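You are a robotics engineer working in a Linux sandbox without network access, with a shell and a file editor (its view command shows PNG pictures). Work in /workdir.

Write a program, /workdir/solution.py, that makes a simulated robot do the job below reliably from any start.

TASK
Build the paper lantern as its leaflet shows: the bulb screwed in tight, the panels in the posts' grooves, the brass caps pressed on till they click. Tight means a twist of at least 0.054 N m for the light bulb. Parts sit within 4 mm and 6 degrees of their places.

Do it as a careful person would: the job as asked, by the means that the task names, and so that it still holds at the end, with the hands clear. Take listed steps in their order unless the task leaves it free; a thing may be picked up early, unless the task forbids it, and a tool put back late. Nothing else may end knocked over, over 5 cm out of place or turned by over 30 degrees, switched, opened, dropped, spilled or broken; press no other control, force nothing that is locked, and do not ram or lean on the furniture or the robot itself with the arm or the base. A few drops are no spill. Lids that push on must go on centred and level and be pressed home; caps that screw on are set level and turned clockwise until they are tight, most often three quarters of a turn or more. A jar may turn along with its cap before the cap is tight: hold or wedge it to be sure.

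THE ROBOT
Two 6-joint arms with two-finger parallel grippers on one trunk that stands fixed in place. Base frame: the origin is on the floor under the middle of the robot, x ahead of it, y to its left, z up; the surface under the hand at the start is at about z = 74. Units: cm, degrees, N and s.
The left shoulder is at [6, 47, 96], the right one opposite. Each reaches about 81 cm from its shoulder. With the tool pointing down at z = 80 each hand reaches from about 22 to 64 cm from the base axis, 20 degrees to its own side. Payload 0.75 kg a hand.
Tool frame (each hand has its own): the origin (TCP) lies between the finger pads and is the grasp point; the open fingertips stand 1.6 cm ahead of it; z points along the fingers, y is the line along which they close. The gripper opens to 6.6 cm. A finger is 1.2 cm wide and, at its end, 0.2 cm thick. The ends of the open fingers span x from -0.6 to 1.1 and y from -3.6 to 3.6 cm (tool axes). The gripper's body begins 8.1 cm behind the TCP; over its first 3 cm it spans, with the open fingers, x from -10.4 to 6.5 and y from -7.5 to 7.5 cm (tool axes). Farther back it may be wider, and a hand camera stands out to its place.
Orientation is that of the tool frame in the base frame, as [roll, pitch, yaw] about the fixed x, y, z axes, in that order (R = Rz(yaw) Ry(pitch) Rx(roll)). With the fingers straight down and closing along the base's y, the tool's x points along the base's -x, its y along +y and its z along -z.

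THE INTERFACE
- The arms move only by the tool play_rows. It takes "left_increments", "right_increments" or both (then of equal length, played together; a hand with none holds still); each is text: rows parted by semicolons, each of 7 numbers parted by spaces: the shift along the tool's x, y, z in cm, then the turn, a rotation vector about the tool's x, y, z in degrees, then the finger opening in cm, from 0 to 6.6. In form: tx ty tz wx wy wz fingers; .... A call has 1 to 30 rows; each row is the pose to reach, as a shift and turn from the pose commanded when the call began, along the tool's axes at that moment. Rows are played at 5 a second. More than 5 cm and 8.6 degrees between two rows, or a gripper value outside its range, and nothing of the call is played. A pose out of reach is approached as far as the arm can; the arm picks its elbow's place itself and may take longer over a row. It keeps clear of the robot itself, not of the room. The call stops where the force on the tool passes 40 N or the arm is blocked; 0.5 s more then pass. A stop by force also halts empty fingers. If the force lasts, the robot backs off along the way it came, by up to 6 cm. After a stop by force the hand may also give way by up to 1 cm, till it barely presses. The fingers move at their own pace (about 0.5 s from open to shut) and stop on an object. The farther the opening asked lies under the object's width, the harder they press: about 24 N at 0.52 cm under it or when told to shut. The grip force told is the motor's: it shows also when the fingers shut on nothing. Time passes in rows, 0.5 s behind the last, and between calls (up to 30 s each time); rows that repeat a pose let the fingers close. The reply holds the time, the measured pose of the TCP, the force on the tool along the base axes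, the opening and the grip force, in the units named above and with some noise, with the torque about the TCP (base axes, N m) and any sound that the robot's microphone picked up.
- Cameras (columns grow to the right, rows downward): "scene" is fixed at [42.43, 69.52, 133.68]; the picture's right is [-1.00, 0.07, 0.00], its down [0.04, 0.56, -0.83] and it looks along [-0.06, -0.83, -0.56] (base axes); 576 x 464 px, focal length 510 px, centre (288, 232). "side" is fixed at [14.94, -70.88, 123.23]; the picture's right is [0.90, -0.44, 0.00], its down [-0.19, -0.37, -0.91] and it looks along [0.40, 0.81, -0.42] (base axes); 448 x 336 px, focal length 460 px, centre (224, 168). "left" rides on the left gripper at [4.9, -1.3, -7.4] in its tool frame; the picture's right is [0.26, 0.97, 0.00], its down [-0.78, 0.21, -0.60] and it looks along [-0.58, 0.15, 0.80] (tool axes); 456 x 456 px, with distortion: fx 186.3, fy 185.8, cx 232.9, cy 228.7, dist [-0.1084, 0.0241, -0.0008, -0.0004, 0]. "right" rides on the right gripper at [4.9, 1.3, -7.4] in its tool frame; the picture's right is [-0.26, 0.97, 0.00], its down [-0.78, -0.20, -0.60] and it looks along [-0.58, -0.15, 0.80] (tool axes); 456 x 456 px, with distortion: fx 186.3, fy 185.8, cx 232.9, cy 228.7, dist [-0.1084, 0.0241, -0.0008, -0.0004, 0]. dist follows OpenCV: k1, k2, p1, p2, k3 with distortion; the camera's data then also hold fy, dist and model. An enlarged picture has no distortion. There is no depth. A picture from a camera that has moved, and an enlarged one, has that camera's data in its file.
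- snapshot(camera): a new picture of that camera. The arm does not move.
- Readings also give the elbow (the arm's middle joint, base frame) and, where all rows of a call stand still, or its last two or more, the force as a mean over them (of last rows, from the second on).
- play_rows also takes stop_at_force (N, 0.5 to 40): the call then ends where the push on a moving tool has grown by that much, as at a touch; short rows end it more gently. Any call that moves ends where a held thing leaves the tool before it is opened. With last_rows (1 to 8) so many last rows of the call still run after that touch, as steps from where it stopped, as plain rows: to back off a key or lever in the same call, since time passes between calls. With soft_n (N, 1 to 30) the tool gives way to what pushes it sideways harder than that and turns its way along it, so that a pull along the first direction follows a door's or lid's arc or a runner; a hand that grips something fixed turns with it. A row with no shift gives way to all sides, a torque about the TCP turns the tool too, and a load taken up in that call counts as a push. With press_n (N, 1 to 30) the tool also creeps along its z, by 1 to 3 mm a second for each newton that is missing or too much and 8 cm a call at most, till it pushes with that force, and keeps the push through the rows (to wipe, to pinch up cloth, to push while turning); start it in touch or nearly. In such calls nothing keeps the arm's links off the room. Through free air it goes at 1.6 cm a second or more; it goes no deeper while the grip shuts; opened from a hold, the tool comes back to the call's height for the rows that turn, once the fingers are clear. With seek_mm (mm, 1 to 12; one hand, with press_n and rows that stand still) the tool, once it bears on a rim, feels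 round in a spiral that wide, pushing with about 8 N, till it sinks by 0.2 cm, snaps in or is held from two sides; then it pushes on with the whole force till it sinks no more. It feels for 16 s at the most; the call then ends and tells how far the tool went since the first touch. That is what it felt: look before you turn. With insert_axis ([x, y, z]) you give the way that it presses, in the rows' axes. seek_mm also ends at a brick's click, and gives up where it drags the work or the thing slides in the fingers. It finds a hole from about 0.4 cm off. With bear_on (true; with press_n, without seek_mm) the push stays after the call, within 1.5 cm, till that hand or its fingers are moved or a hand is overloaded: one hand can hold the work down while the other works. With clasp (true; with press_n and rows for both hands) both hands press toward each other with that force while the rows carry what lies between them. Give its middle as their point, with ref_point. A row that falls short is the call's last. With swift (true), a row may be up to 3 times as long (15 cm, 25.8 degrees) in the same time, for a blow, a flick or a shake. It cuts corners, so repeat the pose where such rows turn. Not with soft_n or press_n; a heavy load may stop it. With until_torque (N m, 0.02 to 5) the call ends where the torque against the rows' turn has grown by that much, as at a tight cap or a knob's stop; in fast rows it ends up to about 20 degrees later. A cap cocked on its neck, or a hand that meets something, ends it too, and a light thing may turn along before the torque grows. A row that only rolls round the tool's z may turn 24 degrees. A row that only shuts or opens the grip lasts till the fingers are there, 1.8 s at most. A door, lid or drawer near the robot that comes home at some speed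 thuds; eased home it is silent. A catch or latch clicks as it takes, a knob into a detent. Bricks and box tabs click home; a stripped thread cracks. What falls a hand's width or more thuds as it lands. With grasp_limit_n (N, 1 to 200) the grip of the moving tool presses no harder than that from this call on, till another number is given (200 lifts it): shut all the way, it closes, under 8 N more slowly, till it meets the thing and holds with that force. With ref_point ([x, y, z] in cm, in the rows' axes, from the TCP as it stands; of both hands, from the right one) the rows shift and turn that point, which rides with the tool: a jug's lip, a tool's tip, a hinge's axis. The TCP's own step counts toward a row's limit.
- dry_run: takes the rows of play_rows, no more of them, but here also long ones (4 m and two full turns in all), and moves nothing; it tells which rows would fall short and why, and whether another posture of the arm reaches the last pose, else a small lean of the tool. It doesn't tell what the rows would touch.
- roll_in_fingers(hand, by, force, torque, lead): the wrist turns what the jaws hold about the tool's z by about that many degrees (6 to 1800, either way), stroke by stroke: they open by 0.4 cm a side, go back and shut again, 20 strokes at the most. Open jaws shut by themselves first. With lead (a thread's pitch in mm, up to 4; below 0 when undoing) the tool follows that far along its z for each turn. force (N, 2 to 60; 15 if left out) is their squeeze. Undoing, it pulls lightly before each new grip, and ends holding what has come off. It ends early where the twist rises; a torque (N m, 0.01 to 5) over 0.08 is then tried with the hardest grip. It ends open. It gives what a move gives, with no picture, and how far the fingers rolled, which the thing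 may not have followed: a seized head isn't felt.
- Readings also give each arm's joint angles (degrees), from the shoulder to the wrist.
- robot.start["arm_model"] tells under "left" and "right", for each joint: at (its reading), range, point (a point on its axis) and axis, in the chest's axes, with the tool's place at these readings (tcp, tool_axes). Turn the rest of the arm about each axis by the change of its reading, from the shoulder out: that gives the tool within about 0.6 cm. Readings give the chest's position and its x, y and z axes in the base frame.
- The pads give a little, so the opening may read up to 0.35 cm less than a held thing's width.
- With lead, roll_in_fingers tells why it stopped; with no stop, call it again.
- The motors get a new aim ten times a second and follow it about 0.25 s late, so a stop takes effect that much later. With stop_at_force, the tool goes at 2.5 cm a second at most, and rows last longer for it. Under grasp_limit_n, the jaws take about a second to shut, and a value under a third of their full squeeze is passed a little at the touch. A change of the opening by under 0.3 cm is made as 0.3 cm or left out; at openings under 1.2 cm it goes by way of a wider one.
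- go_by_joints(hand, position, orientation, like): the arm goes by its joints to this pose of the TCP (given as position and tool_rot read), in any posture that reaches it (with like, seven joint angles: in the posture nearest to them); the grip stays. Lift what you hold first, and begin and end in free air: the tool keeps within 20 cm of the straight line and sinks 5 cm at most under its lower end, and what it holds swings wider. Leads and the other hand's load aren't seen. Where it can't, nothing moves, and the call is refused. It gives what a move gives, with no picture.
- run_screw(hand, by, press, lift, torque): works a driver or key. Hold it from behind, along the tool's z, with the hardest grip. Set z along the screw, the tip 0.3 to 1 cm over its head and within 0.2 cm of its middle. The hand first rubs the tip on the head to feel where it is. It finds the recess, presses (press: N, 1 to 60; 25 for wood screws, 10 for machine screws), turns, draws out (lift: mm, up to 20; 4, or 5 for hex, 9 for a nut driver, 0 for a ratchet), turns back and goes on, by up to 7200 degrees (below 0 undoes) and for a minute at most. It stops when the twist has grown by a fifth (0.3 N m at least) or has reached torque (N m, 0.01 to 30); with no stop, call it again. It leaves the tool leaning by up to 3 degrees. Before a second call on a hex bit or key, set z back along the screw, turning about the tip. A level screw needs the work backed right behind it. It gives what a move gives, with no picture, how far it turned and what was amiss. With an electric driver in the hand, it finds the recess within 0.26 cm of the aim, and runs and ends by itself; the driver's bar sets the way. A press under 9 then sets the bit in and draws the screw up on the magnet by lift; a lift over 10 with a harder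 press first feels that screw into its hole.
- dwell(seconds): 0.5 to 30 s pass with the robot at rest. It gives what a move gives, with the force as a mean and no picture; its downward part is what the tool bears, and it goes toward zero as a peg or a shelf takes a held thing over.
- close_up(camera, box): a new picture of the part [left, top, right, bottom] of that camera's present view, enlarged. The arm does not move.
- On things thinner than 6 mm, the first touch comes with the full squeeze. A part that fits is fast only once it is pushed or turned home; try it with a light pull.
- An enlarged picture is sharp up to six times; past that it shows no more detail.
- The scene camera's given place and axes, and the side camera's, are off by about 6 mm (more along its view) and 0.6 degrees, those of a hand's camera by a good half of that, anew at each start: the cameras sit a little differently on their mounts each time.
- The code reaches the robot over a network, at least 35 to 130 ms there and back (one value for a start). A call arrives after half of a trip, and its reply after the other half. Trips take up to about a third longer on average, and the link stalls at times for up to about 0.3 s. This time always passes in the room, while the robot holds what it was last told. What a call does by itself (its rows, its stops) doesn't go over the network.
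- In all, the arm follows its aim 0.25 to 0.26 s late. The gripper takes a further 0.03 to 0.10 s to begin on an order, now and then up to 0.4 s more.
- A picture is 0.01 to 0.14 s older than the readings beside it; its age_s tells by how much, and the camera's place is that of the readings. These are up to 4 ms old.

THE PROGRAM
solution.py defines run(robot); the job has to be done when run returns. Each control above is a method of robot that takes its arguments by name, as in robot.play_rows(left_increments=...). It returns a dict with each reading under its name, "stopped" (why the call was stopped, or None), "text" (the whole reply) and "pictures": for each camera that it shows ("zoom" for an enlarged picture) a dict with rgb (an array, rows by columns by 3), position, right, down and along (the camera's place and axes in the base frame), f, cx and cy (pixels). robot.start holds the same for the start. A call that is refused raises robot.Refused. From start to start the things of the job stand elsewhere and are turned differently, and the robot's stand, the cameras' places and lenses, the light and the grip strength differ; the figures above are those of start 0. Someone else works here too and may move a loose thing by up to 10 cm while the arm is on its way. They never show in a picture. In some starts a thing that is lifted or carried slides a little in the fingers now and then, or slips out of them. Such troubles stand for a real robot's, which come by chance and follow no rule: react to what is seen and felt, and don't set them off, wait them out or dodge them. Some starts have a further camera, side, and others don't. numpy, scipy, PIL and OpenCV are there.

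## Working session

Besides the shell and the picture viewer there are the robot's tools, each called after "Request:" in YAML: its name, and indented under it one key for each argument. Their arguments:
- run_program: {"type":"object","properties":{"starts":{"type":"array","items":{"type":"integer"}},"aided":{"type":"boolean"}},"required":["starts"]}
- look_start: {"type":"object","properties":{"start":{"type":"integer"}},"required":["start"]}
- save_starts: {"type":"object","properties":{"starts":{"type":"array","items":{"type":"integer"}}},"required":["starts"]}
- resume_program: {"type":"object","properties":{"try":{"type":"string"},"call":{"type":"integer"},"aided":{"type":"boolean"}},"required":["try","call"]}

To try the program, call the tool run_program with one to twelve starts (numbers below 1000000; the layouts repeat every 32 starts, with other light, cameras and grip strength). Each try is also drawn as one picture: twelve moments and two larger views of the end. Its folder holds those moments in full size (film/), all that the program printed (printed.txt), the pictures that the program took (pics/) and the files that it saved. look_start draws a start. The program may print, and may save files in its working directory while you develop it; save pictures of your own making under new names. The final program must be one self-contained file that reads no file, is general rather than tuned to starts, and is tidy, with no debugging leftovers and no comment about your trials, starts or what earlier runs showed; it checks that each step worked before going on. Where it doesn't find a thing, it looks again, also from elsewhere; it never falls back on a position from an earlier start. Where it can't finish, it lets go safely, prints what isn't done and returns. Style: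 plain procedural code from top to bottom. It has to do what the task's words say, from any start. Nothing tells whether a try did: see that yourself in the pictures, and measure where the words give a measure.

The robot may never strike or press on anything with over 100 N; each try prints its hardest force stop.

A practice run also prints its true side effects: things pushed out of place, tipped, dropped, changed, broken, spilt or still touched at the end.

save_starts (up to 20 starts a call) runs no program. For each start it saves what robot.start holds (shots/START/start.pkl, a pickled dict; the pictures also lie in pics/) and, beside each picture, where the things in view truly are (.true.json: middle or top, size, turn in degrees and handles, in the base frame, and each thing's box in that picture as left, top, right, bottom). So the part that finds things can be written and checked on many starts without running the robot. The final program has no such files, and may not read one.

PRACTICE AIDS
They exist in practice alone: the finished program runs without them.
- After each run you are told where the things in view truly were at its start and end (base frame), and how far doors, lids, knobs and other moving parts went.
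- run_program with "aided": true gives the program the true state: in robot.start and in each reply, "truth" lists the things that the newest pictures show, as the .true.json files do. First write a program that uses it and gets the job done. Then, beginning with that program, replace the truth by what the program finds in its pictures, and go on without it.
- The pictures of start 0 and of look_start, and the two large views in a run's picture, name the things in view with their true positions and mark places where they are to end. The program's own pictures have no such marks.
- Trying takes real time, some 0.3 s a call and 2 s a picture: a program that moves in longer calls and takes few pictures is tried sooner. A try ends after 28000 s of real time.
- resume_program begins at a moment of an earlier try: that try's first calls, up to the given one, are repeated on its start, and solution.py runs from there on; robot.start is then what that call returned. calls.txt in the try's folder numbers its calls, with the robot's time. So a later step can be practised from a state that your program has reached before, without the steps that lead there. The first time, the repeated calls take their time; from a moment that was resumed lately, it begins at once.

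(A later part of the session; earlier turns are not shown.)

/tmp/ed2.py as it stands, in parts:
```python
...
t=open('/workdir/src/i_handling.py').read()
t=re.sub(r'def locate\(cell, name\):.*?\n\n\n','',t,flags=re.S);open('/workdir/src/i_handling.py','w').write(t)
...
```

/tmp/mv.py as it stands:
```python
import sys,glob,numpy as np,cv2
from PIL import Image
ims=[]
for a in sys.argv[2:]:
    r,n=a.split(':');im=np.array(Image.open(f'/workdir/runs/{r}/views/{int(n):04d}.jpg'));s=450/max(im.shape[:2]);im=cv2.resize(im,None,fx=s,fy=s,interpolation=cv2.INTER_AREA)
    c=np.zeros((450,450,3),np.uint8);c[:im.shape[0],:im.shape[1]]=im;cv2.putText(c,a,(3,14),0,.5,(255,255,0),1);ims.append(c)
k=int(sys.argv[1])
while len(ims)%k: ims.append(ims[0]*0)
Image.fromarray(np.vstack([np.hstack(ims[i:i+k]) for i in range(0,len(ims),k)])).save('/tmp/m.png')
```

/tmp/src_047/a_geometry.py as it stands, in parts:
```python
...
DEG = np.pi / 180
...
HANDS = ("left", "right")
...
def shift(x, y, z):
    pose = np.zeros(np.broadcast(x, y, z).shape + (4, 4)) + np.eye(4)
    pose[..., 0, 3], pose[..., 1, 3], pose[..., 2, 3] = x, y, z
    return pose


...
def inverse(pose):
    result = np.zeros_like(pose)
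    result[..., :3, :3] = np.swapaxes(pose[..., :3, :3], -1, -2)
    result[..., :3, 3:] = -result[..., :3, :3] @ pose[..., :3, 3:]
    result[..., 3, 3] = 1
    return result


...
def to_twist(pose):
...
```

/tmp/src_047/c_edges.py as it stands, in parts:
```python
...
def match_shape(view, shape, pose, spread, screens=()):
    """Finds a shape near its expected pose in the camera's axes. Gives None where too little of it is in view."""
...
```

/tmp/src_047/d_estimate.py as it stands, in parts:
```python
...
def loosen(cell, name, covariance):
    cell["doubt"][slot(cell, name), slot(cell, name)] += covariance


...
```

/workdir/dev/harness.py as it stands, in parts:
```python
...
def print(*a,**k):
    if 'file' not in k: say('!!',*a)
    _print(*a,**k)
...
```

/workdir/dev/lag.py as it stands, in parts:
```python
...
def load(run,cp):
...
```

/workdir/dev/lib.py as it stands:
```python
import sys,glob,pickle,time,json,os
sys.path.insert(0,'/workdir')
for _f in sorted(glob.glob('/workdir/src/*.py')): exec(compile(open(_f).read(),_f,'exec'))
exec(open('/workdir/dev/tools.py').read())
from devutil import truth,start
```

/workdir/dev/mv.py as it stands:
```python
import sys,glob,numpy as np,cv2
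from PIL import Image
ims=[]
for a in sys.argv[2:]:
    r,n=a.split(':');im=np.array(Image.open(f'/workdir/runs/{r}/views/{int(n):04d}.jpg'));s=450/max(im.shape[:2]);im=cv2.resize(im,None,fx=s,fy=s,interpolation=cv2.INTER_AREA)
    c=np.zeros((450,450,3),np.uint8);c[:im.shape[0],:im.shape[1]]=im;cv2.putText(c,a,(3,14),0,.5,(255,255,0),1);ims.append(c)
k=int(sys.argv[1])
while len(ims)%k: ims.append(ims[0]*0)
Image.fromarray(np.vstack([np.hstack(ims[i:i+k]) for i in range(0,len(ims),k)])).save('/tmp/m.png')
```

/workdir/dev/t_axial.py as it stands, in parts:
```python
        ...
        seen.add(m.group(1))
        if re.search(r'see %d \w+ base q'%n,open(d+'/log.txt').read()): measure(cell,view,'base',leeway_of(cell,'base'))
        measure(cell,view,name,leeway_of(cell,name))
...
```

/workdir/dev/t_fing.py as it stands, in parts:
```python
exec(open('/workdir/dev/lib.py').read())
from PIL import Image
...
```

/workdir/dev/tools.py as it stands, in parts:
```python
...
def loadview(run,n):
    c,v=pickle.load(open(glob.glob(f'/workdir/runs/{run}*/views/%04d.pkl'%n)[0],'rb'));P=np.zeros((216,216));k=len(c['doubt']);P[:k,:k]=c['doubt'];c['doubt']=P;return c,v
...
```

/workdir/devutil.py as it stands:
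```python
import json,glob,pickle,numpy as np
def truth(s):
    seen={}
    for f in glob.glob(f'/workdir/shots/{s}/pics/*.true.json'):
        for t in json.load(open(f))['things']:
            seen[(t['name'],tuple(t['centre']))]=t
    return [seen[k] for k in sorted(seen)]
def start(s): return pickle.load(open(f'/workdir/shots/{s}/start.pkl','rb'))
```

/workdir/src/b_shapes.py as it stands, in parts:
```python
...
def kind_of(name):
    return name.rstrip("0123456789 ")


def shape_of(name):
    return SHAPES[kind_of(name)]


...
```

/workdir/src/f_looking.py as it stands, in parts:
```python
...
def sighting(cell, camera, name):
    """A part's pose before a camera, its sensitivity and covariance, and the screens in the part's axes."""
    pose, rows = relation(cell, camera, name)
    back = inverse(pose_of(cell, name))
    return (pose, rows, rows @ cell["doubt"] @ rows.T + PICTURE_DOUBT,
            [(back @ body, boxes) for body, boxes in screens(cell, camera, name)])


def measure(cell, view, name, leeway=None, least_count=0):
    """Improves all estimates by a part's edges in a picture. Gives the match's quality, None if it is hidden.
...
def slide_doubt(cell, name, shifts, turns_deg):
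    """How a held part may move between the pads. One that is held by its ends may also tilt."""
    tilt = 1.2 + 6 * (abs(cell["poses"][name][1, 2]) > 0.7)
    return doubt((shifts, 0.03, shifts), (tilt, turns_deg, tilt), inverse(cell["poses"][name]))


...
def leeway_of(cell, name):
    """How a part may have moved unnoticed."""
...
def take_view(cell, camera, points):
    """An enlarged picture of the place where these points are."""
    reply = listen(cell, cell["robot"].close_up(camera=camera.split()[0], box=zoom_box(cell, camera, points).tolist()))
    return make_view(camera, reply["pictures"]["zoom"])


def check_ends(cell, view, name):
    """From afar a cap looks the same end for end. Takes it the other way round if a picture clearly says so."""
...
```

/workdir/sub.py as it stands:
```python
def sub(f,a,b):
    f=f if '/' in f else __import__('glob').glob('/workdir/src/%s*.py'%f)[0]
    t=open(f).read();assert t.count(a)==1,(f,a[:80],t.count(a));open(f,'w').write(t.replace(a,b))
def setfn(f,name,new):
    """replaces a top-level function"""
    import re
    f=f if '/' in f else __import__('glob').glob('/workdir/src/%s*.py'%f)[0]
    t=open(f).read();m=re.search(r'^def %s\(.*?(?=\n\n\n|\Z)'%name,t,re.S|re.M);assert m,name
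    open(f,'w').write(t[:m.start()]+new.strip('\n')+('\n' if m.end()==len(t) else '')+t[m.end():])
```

View /tmp/m.png

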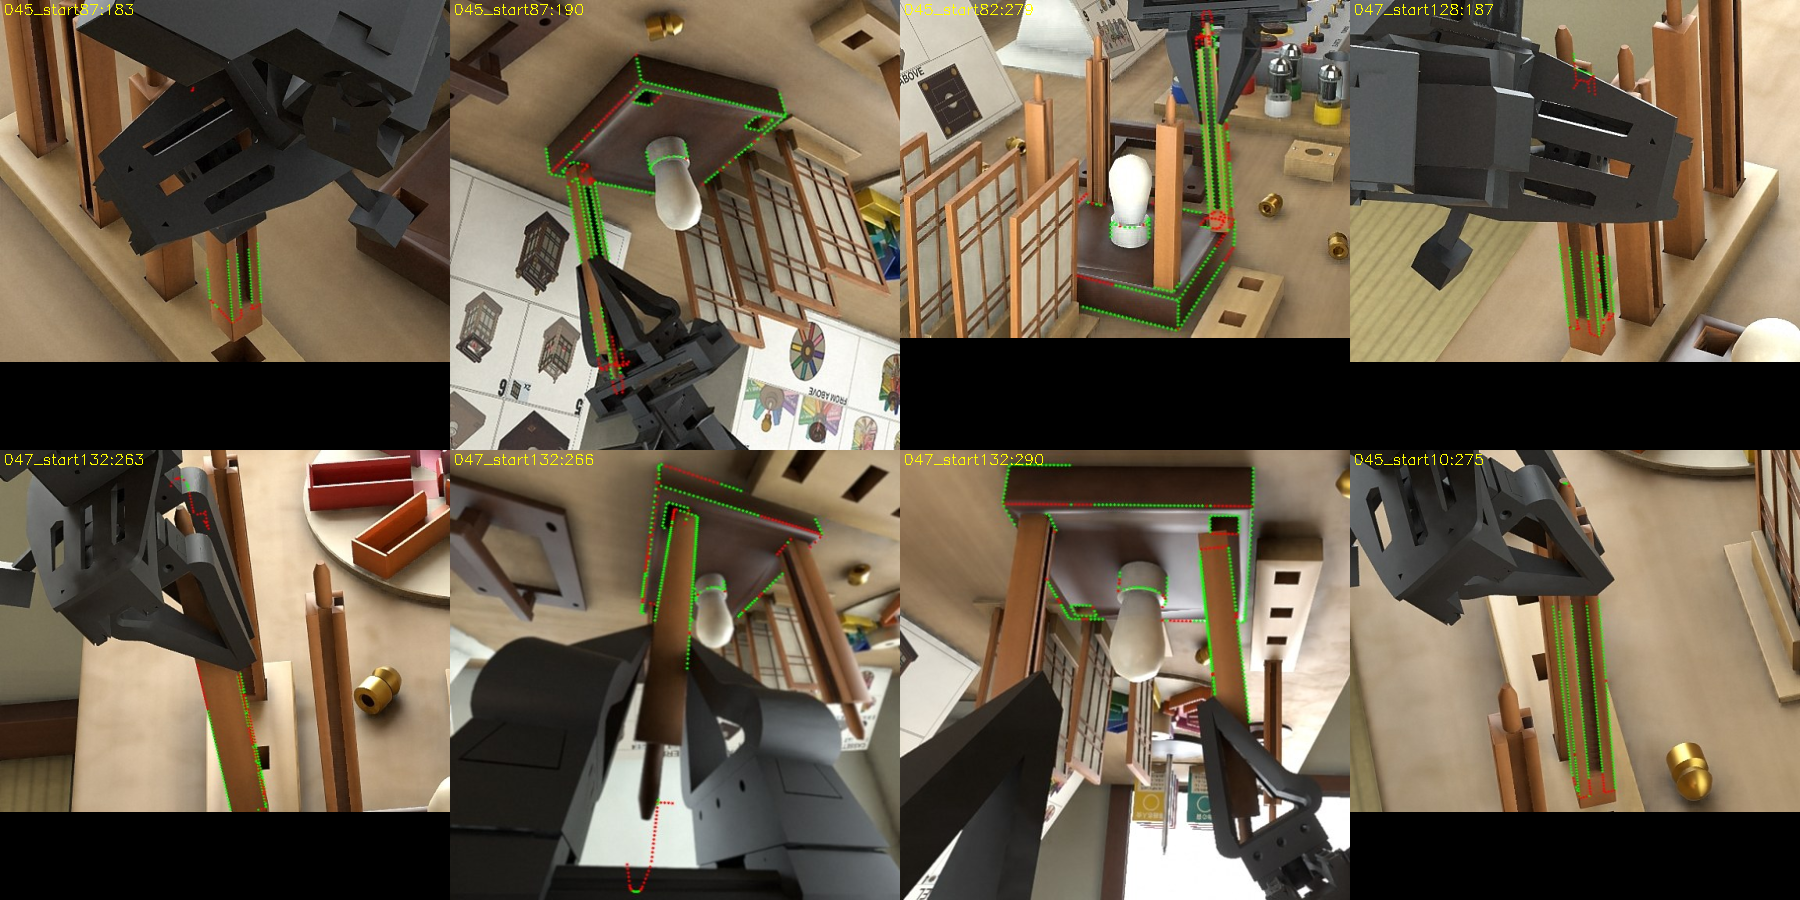

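```bash
cd /workdir && grep -H "no longer in the hand" runs/0[34]*/log.txt | sed 's/runs.//;s/.log.txt//;s/!! Trouble://;s/is no longer.*//' | awk '{k=$3; c[k]++; if(k!="cap") print} END{for(k in c) print k,c[k]}'; ls -d runs/0[34]* | wc -l; ./lg 047_start137 see | grep -B22 -A30 "no longer" | cut -c1-160 | head -64
```

```text
032_start33:[103 218s]  bulb 
032_start39:[449 820s]  frame 
035_start68:[403 817s]  frame 
035_start69:[398 780s]  panel 3 
036_start100:[136 295s]  bulb 
044_start49:[436 749s]  frame 
044_start55:[349 673s]  panel 3 
044_start58:[517 1048s]  panel 4 
044_start89:[514 1032s]  frame 
045_start9:[453 799s]  frame 
047_start133:[324 570s]  post 3 
047_start137:[405 758s]  panel 4 
cap 15
panel 4
bulb 2
frame 5
post 1
131
[388 737s]    see 388 left panel 3 q0.75 n303 s0  [ 0.02  0.06 -0.09] [ 0.1 -0.1 -0. ]
[389 737s]    see 389 side base q0.68 n143 s1  [ 0.   -0.03 -0.  ] [-0.  -0.  -0.2]
[389 737s]    see 389 side post 3 q0.68 n106 s2  [-0.01 -0.02 -0.01] [ 0.1 -0.2  0.6]
[389 737s]    see 389 side post 1 q0.65 n62 s3  [-0.01  0.01 -0.01] [-0.2 -0.3 -0.5]
[389 737s]    see 389 side panel 3 q0.68 n135 s1  [-0.03 -0.04 -0.  ] [-0.1  0.  -0. ]
[389 737s]   -> line_up base sd 0.040 mm [  0.9 -53.9 149.8] deg [ 0.  -0.4 -0.1]
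[389 737s]   -> in_grooves True [[[10.27, -0.29], [0.47, -0.02]], [[0.03, 0.41], [0.12, 10.21]]]
[390 739s]   -> ease_in mm [-0.1  1.3 -0.8] deg [ 0.3 -0.1 -0. ] F [-0. -0. -0.] read [ 0.6 -0.7  2.9]
[391 740s]   -> ease_in mm [ 1.3  0.1 -0.4] deg [ 0.3 -0.1  0.1] F [-0. -0. -0.] read [ 0.7 -0.7  2.7]
[392 742s]   -> ease_in mm [0.2 0.1 0.4] deg [-0.1 -0.1  0.2] F [-0. -0. -1.] read [-0.9 -2.   6.6]
[392 742s] let_go right panel 3 [ 40.49 -26.73  76.83] yaw 74.6 tilt 0.2 lean -48 az 74
[395 745s]    see 395 left base q0.53 n108 s1  [-0.01  0.01 -0.  ] [ 0.  0. -0.]
[395 745s]    see 395 left panel 3 q0.68 n156 s2  [-0.09  0.06 -0.07] [0.2 0.  0.1]
[396 745s]    see 396 right base q0.86 n49 s2  [-0.07 -0.1   0.  ] [-0.1  0.  -0. ]
[396 745s]    see 396 right panel 3 q0.61 n336 s4  [ 0.03 -0.02  0.06] [-0.4 -0.   0.1]
[396 745s]   -> is_seated panel 3 2 True mm [ 0.7 -0.4 -0.4] deg [  -0.     0.2 -179.8]
[396 745s] CHECKPOINT fit_next 8
[396 745s] ===== fit_next panel
[396 745s] pick_up right panel 4 lean -60 az 91 at [-3.9   0.   12.84] [59.15  0.1  74.44] yaw 89.9 tilt 1.6
[398 750s]    see 398 right panel 4 q0.77 n492 s6  [0.01 0.1  0.12] [ 0.  -0.1 -0. ]
[404 758s]    reply play_rows stopped in row 6 (right hand): the held thing left the tool; the commanded pose is now the measured one
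[405 758s] lose panel 4
[405 758s] !! Trouble: panel 4 is no longer in the hand.
[406 758s]    see 406 scene panel 4 q0.22 n498 s13 REJECTED [ 0.09 -0.28  0.2 ] [5.4 1.3 1.2]
[407 758s]    see 407 side panel 4 q0.27 n401 s9 REJECTED [-0.02 -0.08  0.05] [-4.1 -0.8 -4. ]
[408 758s]    see 408 scene panel 4 q0.17 n471 s5 REJECTED [-0.03  0.14 -0.08] [-3.4 -1.7 -1.4]
[410 766s]    see 410 right panel 4 q0.27 n456 s4 REJECTED [0.03 0.04 0.04] [-3.9  1.5 -0.2]
[410 766s]   -> is_at panel 4 False
[410 766s] !! Trouble: panel 4 is not found.
[411 766s]    see 411 scene panel 4 q0.19 n474 s10 REJECTED [-0.23 -0.02  0.1 ] [-4.7 -2.3 -1.8]
[412 766s]    see 412 side panel 4 q0.21 n358 s4 REJECTED [-0.09 -0.12  0.  ] [-2.5  1.7 -2.1]
[414 769s]    see 414 right panel 4 q0.12 n574 s2 REJECTED [ 0.04 -0.04  0.1 ] [ 2.3 -0.6  1.3]
[416 771s]    see 416 right panel 4 q0.10 n470 s3 REJECTED [-0.28 -0.09  0.04] [ 1.  -1.  -0.6]
[416 771s]   -> is_at panel 4 False
[416 771s] !! Trouble: panel 4 is not found.
[417 771s]    see 417 scene cap 1 q0.79 n34 s3  [-0.02 -0.09  0.04] [-0.  -0.4 -0. ]
[418 771s]    see 418 side frame q0.54 n771 s3  [ 0.02  0.05 -0.01] [-0.   0.1  0. ]
[419 771s]    see 419 scene cap 3 q0.72 n59 s1  [ 0.03  0.04 -0.05] [-0.1  0.1 -0. ]
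[420 771s]    see 420 right panel 4 q0.12 n469 s3 REJECTED [-0.3  -0.14  0.06] [ 0.2 -1.5 -1.1]
[421 771s]    see 421 side panel 4 q0.25 n402 s8 REJECTED [ 0.01 -0.05  0.05] [-4.2 -1.  -3.6]
[422 771s]    see 422 right panel 4 q0.11 n464 s3 REJECTED [-0.34 -0.11 -0.08] [ 0.4 -1.2  0.4]
[424 776s]    see 424 right panel 4 q0.22 n460 s7 REJECTED [-0.02  0.34 -0.28] [-0.1 -2.9  0.9]
[424 776s]   -> is_at panel 4 False
[424 776s] !! Trouble: panel 4 is not found.
[425 776s]    see 425 right panel 4 q0.24 n453 s5 REJECTED [ 0.08 -0.02 -0.15] [-2.2 -3.4  1.3]
[426 776s]    see 426 scene panel 4 q0.18 n474 s6 REJECTED [-0.03  0.2  -0.09] [-3.2 -2.2 -1.4]
[427 776s]    see 427 right panel 4 q0.24 n451 s5 REJECTED [ 0.08  0.02 -0.08] [-2.3 -3.5  1.5]
[429 779s]    see 429 right panel 4 q0.19 n498 s3 REJECTED [-0.18 -0.05 -0.09] [-2.6 -0.4  1.6]
[429 779s]   -> is_at panel 4 False
[429 779s] !! Trouble: panel 4 is not found.
[430 779s]    see 430 scene cap 1 q0.78 n34 s0  [ 0. -0.  0.] [ 0.  -0.1  0. ]
[431 779s]    see 431 side frame q0.56 n728 s1  [ 0.01  0.02 -0.01] [-0.   0.1 -0. ]
[432 779s]    see 432 scene cap 3 q0.73 n57 s0  [ 0. -0. -0.] [ 0. -0. -0.]
```

```bash
cd /workdir && python3 dev/mv.py 4 047_start137:398 047_start137:406 047_start137:407 047_start137:410; cat > dev/cl.py <<'E'
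import pickle,glob,numpy as np,sys
np.set_printoptions(precision=1,suppress=True,linewidth=200)
calls=pickle.load(open(glob.glob('runs/'+sys.argv[1]+'*/calls.pkl')[0],'rb'))
h=sys.argv[2]
for n,name,a,r in calls:
    if int(sys.argv[3])<=n<=int(sys.argv[4]):
        rows=a.get(h+'_increments','').split(';')
        print(n,name,len(rows),np.array(rows[-1].split(),float),(r['stopped'] or '')[:25],r[h+'_position'],r[h+'_tool_rot'],'F',r[h+'_force'],r[h+'_width'],r[h+'_grasp_force'])
E
python3 dev/cl.py 047_start137 right 399 405; for r in 035_start69 044_start55 044_start58; do ./lg $r | grep -B5 -A5 "panel . is no longer" | cut -c1-170; done; grep -h "pick_up \(left\|right\) panel" runs/04[4-7]*/log.txt | awk '{print $8}' | sort -n | uniq -c | tr '\n' ';'
```

```text
399 play_rows 2 [-0.1 -0.2  1.7  0.1 -0.2  0.3  2.6]  [60.03, -6.21, 88.53] [176.0, -59.3, 93.3] F [-11.3, -4.4, 1.3] 2.67 0.1
400 play_rows 4 [ 0.1 -0.1  2.8 -0.   0.2 -0.   2.6]  [60.21, -3.74, 87.19] [175.5, -59.4, 93.4] F [-12.0, -6.4, 2.4] 2.67 0.1
401 play_rows 2 [ 1.6 -0.1 -1.   0.   0.8 -0.9  2.6]  [59.96, -3.7, 87.28] [176.9, -59.6, 92.7] F [3.8, 1.1, -2.7] 2.67 0.0
402 play_rows 1 [-0.1  0.2 -0.1 -0.7 -0.  -0.1  2.6]  [59.96, -3.77, 86.81] [176.6, -59.3, 92.8] F [16.6, 8.2, -4.2] 2.67 0.0
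403 play_rows 3 [0. 0. 0. 0. 0. 0. 0.]  [59.91, -3.78, 86.84] [176.8, -59.5, 92.6] F [16.0, 8.6, -0.2] 0.38 32.7
404 play_rows 6 [ 4.2  0.1 -2.3  0.2  0.3 -0.3  0. ] stopped in row 6 (right h [59.9, -3.73, 91.79] [176.5, -60.0, 92.6] F [-9.5, -5.0, -0.9] 0.0 25.2
405 go_by_joints 1 []  [59.9, -3.72, 91.81] [176.3, -60.0, 92.9] F [6.7, 2.4, -0.6] 0.0 25.6
[391 767s] CHECKPOINT fit_next 7
[391 767s] ===== fit_next panel
[391 767s] pick_up left panel 3 lean -40 az -87 at [-1.27  0.   12.91] [55.35 25.23 74.41] yaw 90.5 tilt 1.8
[397 779s]    reply play_rows stopped in row 7 (left hand): the held thing left the tool; the commanded pose is now the measured one
[398 780s] lose panel 3
[398 780s] !! Trouble: panel 3 is no longer in the hand.
[399 780s]    see 399 scene panel 3 q0.08 n218 s2 REJECTED [ 0.05  0.09 -0.  ] [-0.2  0.   2.1]
[400 780s]    see 400 side panel 3 q0.39 n182 s4 REJECTED [-0.12 -0.08 -0.26] [ 0.6 -0.4  1. ]
[404 790s]   -> is_at panel 3 False
[404 790s] !! Trouble: panel 3 is not found.
[405 790s]    see 405 left panel 3 q0.41 n291 s7 REJECTED [-0.03  0.21 -0.02] [-4.1 -1.4 -2.2]
[340 659s] ===== fit_next panel
[340 659s] pick_up left panel 3 lean -10 az 80 at [-0.3   0.   13.05] [55.45 40.27 74.38] yaw 90.4 tilt 1.9
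[342 665s]    see 342 left panel 3 q0.84 n118 s2 WIDER [-0.02  0.05  0.03] [-2.6 -0.3 -0.2]
[348 672s]    reply play_rows stopped in row 7 (left hand): the held thing left the tool; the commanded pose is now the measured one
[349 673s] lose panel 3
[349 673s] !! Trouble: panel 3 is no longer in the hand.
[351 673s]    see 351 right panel 3 q0.65 n72 s6 WIDER [0.16 0.12 0.27] [ 2.2 -1.9 -0.4]
[351 673s]   -> is_at panel 3 True
[351 673s] pick_up left panel 3 lean 4 az -152 at [-0.3  0.  13.1] [55.46 41.16 74.6 ] yaw 87.8 tilt 3.7
[358 682s]   -> line_up None sd 0.207 mm [553.  412.9 789.7] deg [ 3.1  3.3 89.9]
[358 682s]   -> pick_up width 0.38
[508 1014s]    see 508 right panel 4 q0.09 n527 s1 REJECTED [-0.44 -0.04  0.23] [0.  1.4 0. ]
[508 1014s]   -> line_up None sd 0.610 mm [265.8 219.7 784.7] deg [  0.3   0.3 -89.2]
[509 1016s]   -> hover mm [-0.5  0.4 -0.3] deg [-0.   0.1  0.3]
[510 1017s]   -> ease_in mm [-0.2 -1.4 -1.7] deg [-0.3 -0.1 -0. ] F [-0. -0. -1.] read [ 0.9 -1.2  2.6]
[517 1048s] lose panel 4
[517 1048s] !! Trouble: panel 4 is no longer in the hand.
[518 1048s]    see 518 scene panel 4 q0.42 n326 s21 REJECTED [-0.01 -0.01  0.01] [ 2.   1.4 -8.8]
[520 1048s]    see 520 scene panel 4 q0.41 n644 s17 REJECTED [-0.05 -0.06  0.08] [ 0.5  1.1 -8. ]
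[521 1048s]    see 521 side panel 4 q0.42 n396 s5 REJECTED [-0.1  -0.02 -0.1 ] [-0.3 -0.5 -4.2]
[521 1048s]   -> is_at panel 4 False
[521 1048s] !! Trouble: panel 4 is not found.
      1 -70;     13 -60;     30 -50;     23 -40;     29 -30;     42 -20;      7 -10;      4 -2;      1 -1;      2 2;      1 4;      1 10;      4 20;      4 30;      1 40;      6 50;      7 60;      4 70;
```

View /tmp/m.png

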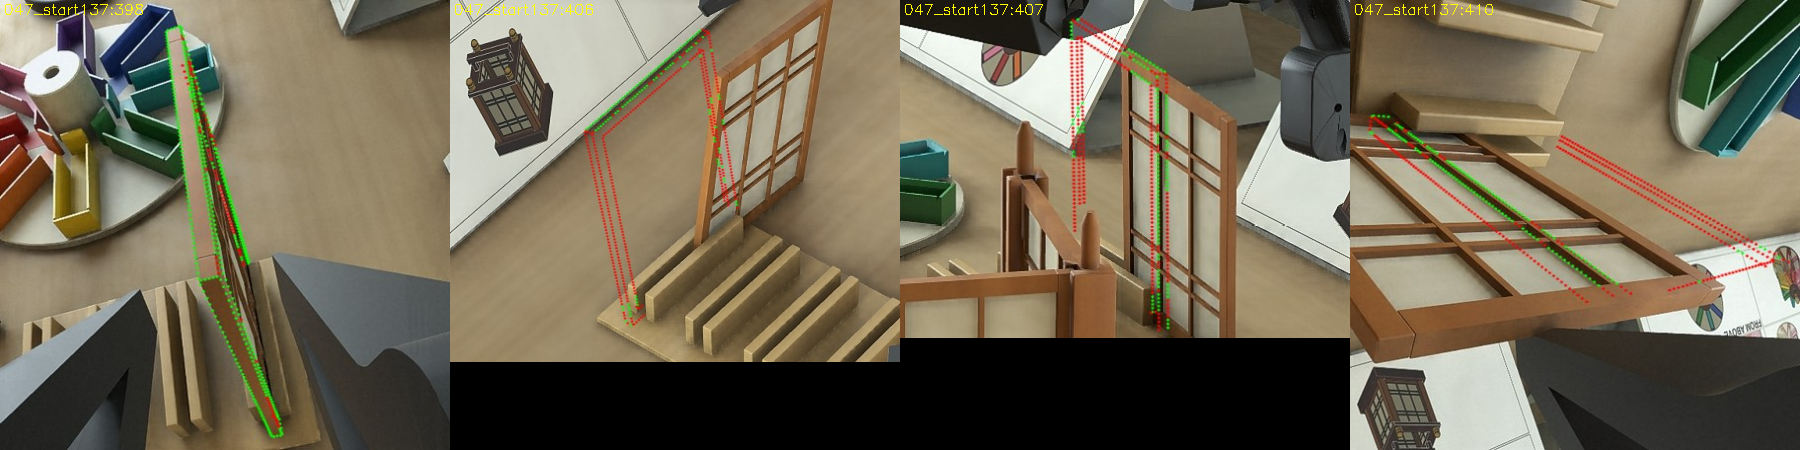

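```bash
cd /workdir; sed -n '/^PANEL_FEET/,/^def set_top_frame/p' src/j_*.py
```

```text
PANEL_FEET = [(PANEL_HALF, 0, 0), (-PANEL_HALF, 0, 0)]
SWING = 11 * DEG
TO_AND_FRO = np.array([0, 1, -1, 0])


def rocking_posts(cell, corners):
    """The posts at these corners; they may have rocked since they were last seen."""
    posts = [cell["fitted"]["post", corner % 4] for corner in corners]
    for post in posts:
        loosen(cell, post, doubt((0.02, 0.02, 0), (0.8, 0.8, 1)))
    return posts


def in_grooves(cell, hand, side):
    """Whether both posts stand as close to the held panel as they can only with its edges in their grooves."""
    posts = rocking_posts(cell, (side, side + 1))
    line_up(cell, hand, "base", PANEL_FEET, 0.06, posts)
    feet = apply(pose_of(cell, cell["arms"][hand]["holds"]), PANEL_FEET)
    return all(np.abs(apply(inverse(pose_of(cell, post)), feet)[:, :2]).max(1).min() < 0.74 for post in posts)


def slide_panel(cell, hand, side, flip, end, ways, pace):
    """Moves the held panel through some places at a side. Gives how far it then trails across its plane."""
    places = [seat(cell, panel_place(side, flip, *way, end)) for way in ways]
    ease_in(cell, hand, *[(place, 0 * Z) for place in places], pace=pace)
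    return min(abs((inverse(places[-1]) @ pose_of(cell, cell["arms"][hand]["holds"]))[1, 3]), 0.25)


def latch_panel(cell, hand, side, flip, end, sweep, afresh):
    """Brings one edge into its groove from the side, swings the other in and lets the second post fall onto it."""
    low, slot = GROOVE_TOP - 1.2, (cell, hand, side, flip, end)
    bring_over(cell, hand, seat(cell, panel_place(side, flip, -0.6, 0, OVER_PINS, SWING, end)), 0.7)
    line_up(cell, hand, "base", PANEL_FEET, 0.08, rocking_posts(cell, (side, side + 1)), afresh)
    hover(cell, hand, seat(cell, panel_place(side, flip, -0.6, 0, GROOVE_TOP + 0.8, SWING, end)))
    slide_panel(*slot, [(-0.6, 0, low, SWING)], 0.8)
    trail = slide_panel(*slot, [(0.1, across, low, SWING) for across in sweep * TO_AND_FRO], 0.25) / 2
    slide_panel(*slot, [(0.6, 0, low, SWING), (0.6, 0, low, 0)], 0.5)
    for height in (low, low - 1):
        trail = slide_panel(*slot, [(0, across, height, 0) for across in (sweep + trail) * TO_AND_FRO], 0.25)
        if in_grooves(cell, hand, side):
            return True
        if pose_of(cell, cell["arms"][hand]["holds"])[2, 2] < np.cos(6 * DEG):
            break
    return False


def height_over_base(cell, name):
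    return apply(inverse(pose_of(cell, "base")) @ pose_of(cell, name), PANEL_FEET)[:, 2].min() - BASE_TOP


def lower_panel(cell, hand, side, goal):
    """Slides the panel down its grooves. Tells whether it has got so far that it can be let go of."""
    name = cell["arms"][hand]["holds"]
    for height in (8, 4, 0):
        place = seat(cell, shift(0, 0, max(BASE_TOP + height - goal[2, 3], 0)) @ goal)
        ease_in(cell, hand, (place, -Z * (height == 0)), pace=1.0)
        if depth_at(cell, name, place) < -0.7:
            ease_in(cell, hand, (shift(0, 0, -depth_at(cell, name, place)) @ place, 0 * Z))
            return in_grooves(cell, hand, side) and height_over_base(cell, name) < 5.5
    return True


def leading_ends(cell, hand, side, flip):
    """The ends that the held panel can lead with, the one that leaves the joints more room first."""
    ends = np.array([1, -1])
    places = seat(cell, np.array([panel_place(side, flip, -0.6, 0, OVER_PINS, SWING, end) for end in ends]))
    bend = joint_room(posture(shoulder(cell, hand), tool_for(cell, hand, places)))
    return ends[np.argsort(-bend)[[0, int(bend.min() > 2 * DEG)]]]


def set_panel(cell, name, side):
    for attempt in range(6):
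        hand, k = fetch(cell, name, seat(cell, GOALS["panel"][side]))
        flip = k % 2
        end, sweep = leading_ends(cell, hand, side, flip)[attempt // 2 % 2], 0.4 + 0.1 * (attempt % 2)
        latched = latch_panel(cell, hand, side, flip, end, sweep, attempt > 0)
        if latched and lower_panel(cell, hand, side, GOALS["panel"][side][k]):
            let_go(cell, hand, panel_place(side, flip), doubt((0.1, 0.05, 0.3), (0.7, 0.3, 0.3)), "base")
            return
        rise = OVER_PINS + 0.7 - height_over_base(cell, name)
        ease_in(cell, hand, (shift(0, 0, rise) @ pose_of(cell, name), 0 * Z), pace=1.0)
    raise RuntimeError(f"{name} does not go into its grooves")


# ---------------------------------------------------------------- the top frame

FRAME_HOLES = np.c_[PITCH * CORNERS, np.zeros(4)]


def over_pins(cell, place, posts):
    """The place, shifted and turned to where the posts' pins really are."""
    tips = apply(inverse(place), [apply(pose_of(cell, post), (0, 0, POST_TIP)) for post in posts])[:, :2]
    holes = PITCH * np.sign(tips)
    twist = (holes[:, 0] * tips[:, 1] - holes[:, 1] * tips[:, 0]).sum() / (holes ** 2).sum()
    return place @ flat_pose(*tips.mean(0), twist, 0)


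def set_top_frame(cell, name, _):
```

```bash
cd /workdir && grep -n "def change_axes" -A10 src/d_*.py; grep -n "def doubt" -A8 src/d_*.py; cat > /tmp/e.py <<'E'
from sub import *
setfn('f_','look','''def check_slide(cell, view, name):
    """A post's long edges look the same when it has slid through the fingers. Tries whether its ends lie elsewhere."""
    pose, _, spread, hiding = sighting(cell, view["camera"], name)
    leeway, options = slide_doubt(cell, name, 0.25, 3), [(0, 0)]
    for slide in (0, -0.7, -1.4, -2.1, -2.8, 0.7, 1.4):
        fit = match_shape(view, shape_of(name), pose @ shift(0, 0, slide), spread + leeway,
                          [(shift(0, 0, -slide) @ body, boxes) for body, boxes in hiding])
        if fit:
            slide += fit["twist"][2]
            options.append(((fit["agree"] - 0.45).sum() - 0.3 * fit["surprise"] - 7 * (abs(slide) > 0.4), slide))
    slide = max(options)[1]
    if abs(slide) > 0.4:
        cell["poses"][name] = cell["poses"][name] @ shift(0, 0, slide)
        loosen(cell, name, leeway)


def look(cell, camera, names, points):
    """Measures the parts in one picture of the points. Gives each part's quality."""
    view, qualities = take_view(cell, camera, points), {}
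    for name in names:
        if kind_of(name) == "cap" and cell["parents"][name] != "frame" and camera.split()[0] in HANDS:
            check_ends(cell, view, name)
        if kind_of(name) == "post" and cell["parents"][name] in HANDS:
            check_slide(cell, view, name)
        qualities[name] = measure(cell, view, name, leeway_of(cell, name))
    return qualities
''')
E
PYTHONPATH=/workdir python3 /tmp/e.py
cat > dev/t_axial2.py <<'E'
exec(open('/workdir/dev/lib.py').read())
import re
np.set_printoptions(precision=1,suppress=True,linewidth=220)
for run in sys.argv[1:]:
  for d in sorted(glob.glob('runs/'+run+'*')):
    seen=set();text=open(d+'/log.txt').read()
    for l in text.splitlines():
        m=re.search(r'see (\d+) (\w+) (post \d) q(\S+)',l)
        if not m: continue
        n=int(m.group(1));cell,view=loadview(d[5:],n);name=m.group(3)
        if cell['parents'].get(name) not in HANDS: continue
        if re.search(r'see %d \w+ base q'%n,text): measure(cell,view,'base',leeway_of(cell,'base'))
        p=cell['poses'][name].copy();check_slide(cell,view,name);s=(inverse(p)@cell['poses'][name])[2,3]
        q=measure(cell,view,name,leeway_of(cell,name));t=to_twist(inverse(p)@cell['poses'][name])
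        print(d[5:],n,m.group(2),'own' if m.group(2)==cell['parents'][name] else 'other',name.replace(' ',''),'slide %.2f q %s -> %.2f'%(s,m.group(4),q or 0),t[:3],t[3:]/DEG)
E
export OMP_NUM_THREADS=1 OPENBLAS_NUM_THREADS=1; (python3 dev/t_axial2.py 047 044 > /tmp/ax47.txt &  python3 dev/t_axial2.py 046 045 > /tmp/ax46.txt; wait); cat /tmp/ax4[67].txt | wc -l; cat /tmp/ax4[67].txt | awk '$7>0.1||$7<-0.1' | cut -c1-170; cat /tmp/ax4[67].txt | awk '$4=="own"{a+=$9;b+=$11;n++; if($11<0.6) print} END{print n,a/n,b/n}'
```

```text
39:def change_axes(cell, name, change):
40-    """Gives a frame new axes, which have this pose in its old ones."""
41-    place, carry = slot(cell, name), adjoint(inverse(change))
42-    cell["poses"][name] = cell["poses"][name] @ change
43-    cell["doubt"][place, :] = carry @ cell["doubt"][place, :]
44-    cell["doubt"][:, place] = cell["doubt"][:, place] @ carry.T
45-
46-
47-def lose(cell, name):
48-    """Notes that a part has to be sought. One that has left a hand is put out of the way, under that spot."""
49-    if cell["parents"][name] in HANDS:
12:def doubt(shifts, turns_deg, axes=np.eye(4)):
13-    """A covariance of a twist, from standard deviations along and about the given axes."""
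14-    sizes = np.r_[np.ones(3) * shifts, np.ones(3) * turns_deg * DEG]
15-    return adjoint(axes) @ np.diag(sizes ** 2) @ adjoint(axes).T
16-
17-
18-def slot(cell, name):
19-    first = 6 * cell["slots"].setdefault(name, len(cell["slots"]))
20-    return slice(first, first + 6)
1022
046_start113 242 scene other post4 slide -0.66 q 0.82 -> 0.83 [ 0.  -0.2 -0.5] [-0.9 -0.2 -0.5]
046_start114 232 left other post3 slide -0.51 q 0.75 -> 0.75 [ 0.2 -0.  -0.5] [-1.  -1.4  3. ]
046_start114 257 left other post2 slide 1.48 q 0.72 -> 0.76 [-0.3 -0.1  1.6] [-0.6  0.5 -0.6]
046_start119 183 left own post1 slide 1.55 q 0.69 -> 0.75 [0.  0.  1.5] [ 0.5  0.3 -0.1]
046_start81 283 right own post4 slide 1.45 q 0.87 -> 0.66 [0.1 0.4 1.5] [ 0.3 -0.4 -0.3]
046_start90 302 scene other post3 slide -0.48 q 0.82 -> 0.83 [-0.4 -0.1 -0.4] [-0.6  0.2  0.1]
045_start10 275 scene other post1 slide -1.89 q 0.78 -> 0.81 [-1.   0.2 -1.7] [ 1.   4.1 -0.2]
045_start109 243 scene other post1 slide 0.42 q 0.56 -> 0.64 [0.6 0.3 0.6] [ 0.7 -6.  -0.7]
045_start109 244 side other post1 slide -0.68 q 0.74 -> 0.84 [ 0.7  0.  -0.7] [-0.1  1.9 -0.4]
045_start109 245 left other post1 slide -0.64 q 0.86 -> 0.86 [ 0.6 -0.  -0.6] [-0.3  2.5 -1.4]
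045_start110 231 right other post2 slide -0.41 q 0.80 -> 0.80 [-0.3 -0.  -0.4] [-0.2  2.1  1.1]
045_start82 276 scene other post1 slide -0.97 q 0.79 -> 0.87 [ 0.   0.7 -1. ] [ 6.3 -0.2  0.1]
045_start82 280 scene other post1 slide -0.58 q 0.73 -> 0.79 [-0.7  0.4 -0.6] [ 3.4  4.  -1.2]
045_start82 281 right own post1 slide -0.78 q 0.69 -> 0.66 [-0.  -0.  -0.8] [-0.1  0.4  0.4]
045_start82 292 left other post1 slide -0.49 q 0.83 -> 0.83 [-0.3  0.4 -0.5] [2.8 1.9 0.4]
045_start83 250 left own post4 slide 1.34 q 0.72 -> 0.67 [ 0.1 -0.3  1.3] [ 0.2 -0.3  2.2]
045_start87 183 scene other post1 slide -1.86 q 0.75 -> 0.80 [-0.8  0.6 -1.7] [3.5 3.6 0.6]
045_start87 188 scene other post1 slide -0.93 q 0.81 -> 0.81 [ 0.4 -0.3 -0.7] [-1.6 -1.4 -1. ]
045_start87 190 right other post1 slide -0.44 q 0.69 -> 0.78 [ 0.4  0.2 -0.4] [ 1.  -2.1 -1. ]
045_start87 191 side other post1 slide -1.18 q 0.68 -> 0.81 [-0.3  0.2 -1.2] [ 1.3  1.  -0.7]
045_start87 201 right other post1 slide -1.09 q 0.80 -> 0.81 [-0.3  0.1 -1.1] [0.7 1.4 0. ]
045_start9 234 right own post2 slide 1.44 q 0.88 -> 0.74 [0.1 0.  1.6] [ 0.1 -1.1 -2. ]
045_start90 229 scene other post3 slide -1.19 q 0.66 -> 0.68 [-0.  -0.1 -1.1] [-0.5  0.  -1.7]
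045_start90 296 right other post4 slide -0.62 q 0.66 -> 0.69 [-0.5  0.1 -0.6] [ 0.7  2.4 -0.2]
047_start128 283 right other post4 slide -1.65 q 0.53 -> 0.49 [-0.1 -0.7 -1.8] [-3.9  0.4  2.1]
047_start132 228 right own post1 slide 0.43 q 0.78 -> 0.75 [-0.5  0.2  0.4] [0.9 3.3 0.6]
047_start132 263 scene other post2 slide -2.12 q 0.49 -> 0.63 [ 0.   0.  -2.1] [ 0.1 -3.8 -0.2]
047_start132 266 left own post2 slide -1.34 q 0.63 -> 0.72 [-0.5  0.4 -1.3] [2.3 1.8 1.4]
047_start132 267 scene other post2 slide -1.51 q 0.66 -> 0.66 [ 0.7  0.1 -1.5] [ 0.4 -2.4 -0. ]
047_start132 290 right other post2 slide -0.92 q 0.89 -> 0.95 [-0.  0. -1.] [ 0.2 -0.1  0.3]
047_start132 292 right other post2 slide -1.06 q 0.80 -> 0.88 [ 0.1  0.  -1.1] [ 0.3 -0.2  0.8]
047_start132 293 scene other post2 slide -1.12 q 0.55 -> 0.63 [-0.  0. -1.] [0.2 0.3 0.2]
047_start132 294 right other post2 slide -1.05 q 0.81 -> 0.87 [ 0.1  0.1 -1. ] [ 0.4 -0.3  0.4]
047_start132 295 left own post2 slide -0.94 q 0.66 -> 0.79 [-0.   0.  -0.9] [-0.6  0.1 -1.4]
047_start132 303 right other post2 slide -0.77 q 0.66 -> 0.67 [-0.1  0.  -0.8] [0.3 0.  0.4]
047_start132 345 scene other post4 slide 1.38 q 0.77 -> 0.81 [-0.2 -0.1  1.4] [-0.2  0.5 -3. ]
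047_start133 225 side other post4 slide -2.40 q 0.52 -> 0.73 [ 0.7  0.1 -2.3] [ 0.6 -4.5 -1.1]
047_start133 226 scene other post4 slide -2.21 q 0.71 -> 0.90 [ 0.5  0.1 -2.3] [ 0.5 -4.8  0.7]
047_start133 230 left own post4 slide -1.86 q 0.83 -> 0.77 [-1.   0.  -1.8] [0.2 4.8 0.2]
047_start133 231 scene other post4 slide -1.94 q 0.73 -> 0.85 [-0.2 -0.  -1.9] [-0.2  0.9 -0.7]
047_start133 235 scene other post4 slide -1.39 q 0.64 -> 0.82 [-1.5 -0.7 -1.4] [-4.1  8.5 -2. ]
047_start133 236 left own post4 slide -2.11 q 0.84 -> 0.84 [-0.  -0.1 -2.1] [-0.7  0.6  0. ]
047_start133 240 scene other post4 slide -1.63 q 0.67 -> 0.85 [-2.8 -0.3 -1.6] [-2.  15.2 -0.3]
047_start133 241 right other post4 slide -1.42 q 0.71 -> 0.93 [-0.3  0.1 -1.4] [0.6 1.5 0.6]
047_start133 242 left own post4 slide -1.55 q 0.80 -> 0.88 [-0.1  0.1 -1.6] [ 0.6  0.4 -0.2]
047_start133 288 left own post3 slide -2.33 q 0.92 -> 0.75 [-0.1 -0.2 -2.8] [-0.8  1.5  1.8]
047_start133 291 left own post3 slide -2.17 q 0.69 -> 0.69 [ 1.2 -0.2 -2.2] [-0.8 -5.2 -3.4]
047_start133 296 scene other post3 slide -1.51 q 0.20 -> 0.81 [ 2.2  0.4 -1.6] [  2.  -10.6  -0.2]
047_start133 297 left own post3 slide -0.67 q 0.73 -> 0.64 [ 2.5  0.2 -0.9] [  1.3 -12.6  -1.7]
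047_start133 308 side other post3 slide -1.70 q 0.60 -> 0.78 [ 2.9  0.  -1.4] [  0.1 -14.4   2.2]
047_start133 309 scene other post3 slide -1.92 q 0.62 -> 0.85 [ 0.1 -0.  -2. ] [-0.1 -0.3  0.3]
047_start133 315 left own post3 slide -1.38 q 0.87 -> 0.56 [ 2.  -0.  -1.4] [-0.2 -8.9  0.5]
047_start135 252 scene other post2 slide -2.66 q 0.65 -> 0.78 [ 0.   0.  -2.6] [ 0.1 -1.3 -2. ]
047_start135 256 right own post2 slide -0.43 q 0.77 -> 0.77 [ 0.1 -0.1 -0.4] [-0.8 -1.  -1.3]
047_start135 265 left other post2 slide -0.47 q 0.74 -> 0.74 [ 0.2 -0.1 -0.5] [-0.4 -2.5 -0.1]
047_start135 321 right other post4 slide -2.11 q 0.65 -> 0.90 [ 0.1  0.1 -2.1] [ 0.4 -0.5  1.3]
047_start136 282 right own post1 slide 1.35 q 0.91 -> 0.62 [0.  0.  1.1] [ 0.2  0.3 -0.1]
047_start137 241 left other post1 slide -2.82 q 0.59 -> 0.85 [-0.2  0.1 -2.8] [0.3 0.8 5.9]
044_start49 221 scene other post3 slide -2.10 q 0.76 -> 0.93 [ 0.1 -0.1 -2.1] [-0.8 -0.3 -0.4]
044_start49 247 left other post1 slide -0.40 q 0.91 -> 0.91 [-0.4 -0.1 -0.4] [-0.6  1.9  3. ]
044_start53 242 right own post2 slide 1.54 q 0.78 -> 0.69 [0.2 0.  1.5] [ 0.3 -1.6 -0.7]
044_start55 222 scene other post3 slide -1.68 q 0.46 -> 0.61 [-0.1  0.1 -1.7] [0.4 0.3 0.5]
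044_start58 257 right other post4 slide 1.81 q 0.58 -> 0.75 [0.1 0.1 1.9] [ 0.4 -0.1  0. ]
046_start114 270 right own post2 slide 0.00 q 0.53 -> 0.54 [ 0.  0. -0.] [ 0.3 -0.1 -0.6]
046_start118 280 left own post3 slide 0.00 q 0.54 -> 0.54 [-0.  -0.1 -0.1] [-0.3  0.3 -0.3]
047_start133 315 left own post3 slide -1.38 q 0.87 -> 0.56 [ 2.  -0.  -1.4] [-0.2 -8.9  0.5]
047_start134 312 left own post4 slide 0.00 q 0.62 -> 0.59 [0.1 0.  0.3] [-0.2  0.4 -0.2]
044_start49 278 right own post4 slide 0.00 q 0.64 -> 0.58 [ 0.1 -0.1  0. ] [-0.2 -0.6  0.1]
044_start56 295 left own post1 slide 0.00 q 0.79 -> 0.55 [0.1 0.1 0. ] [ 0.7 -0.7 -0.9]
044_start56 319 left own post1 slide 0.00 q 0.62 -> 0.57 [-0.1  0.1  0.1] [ 0.2  0.3 -0.3]
331 0.805952 0.74006
```

```bash
cd /workdir && python3 dev/mv.py 4 046_start114:257 047_start132:345 044_start58:257 047_start128:283 047_start135:321 047_start137:241 045_start90:229 044_start49:221 047_start135:252 044_start55:222 046_start119:183 047_start136:282
```

```text
(no output)
```

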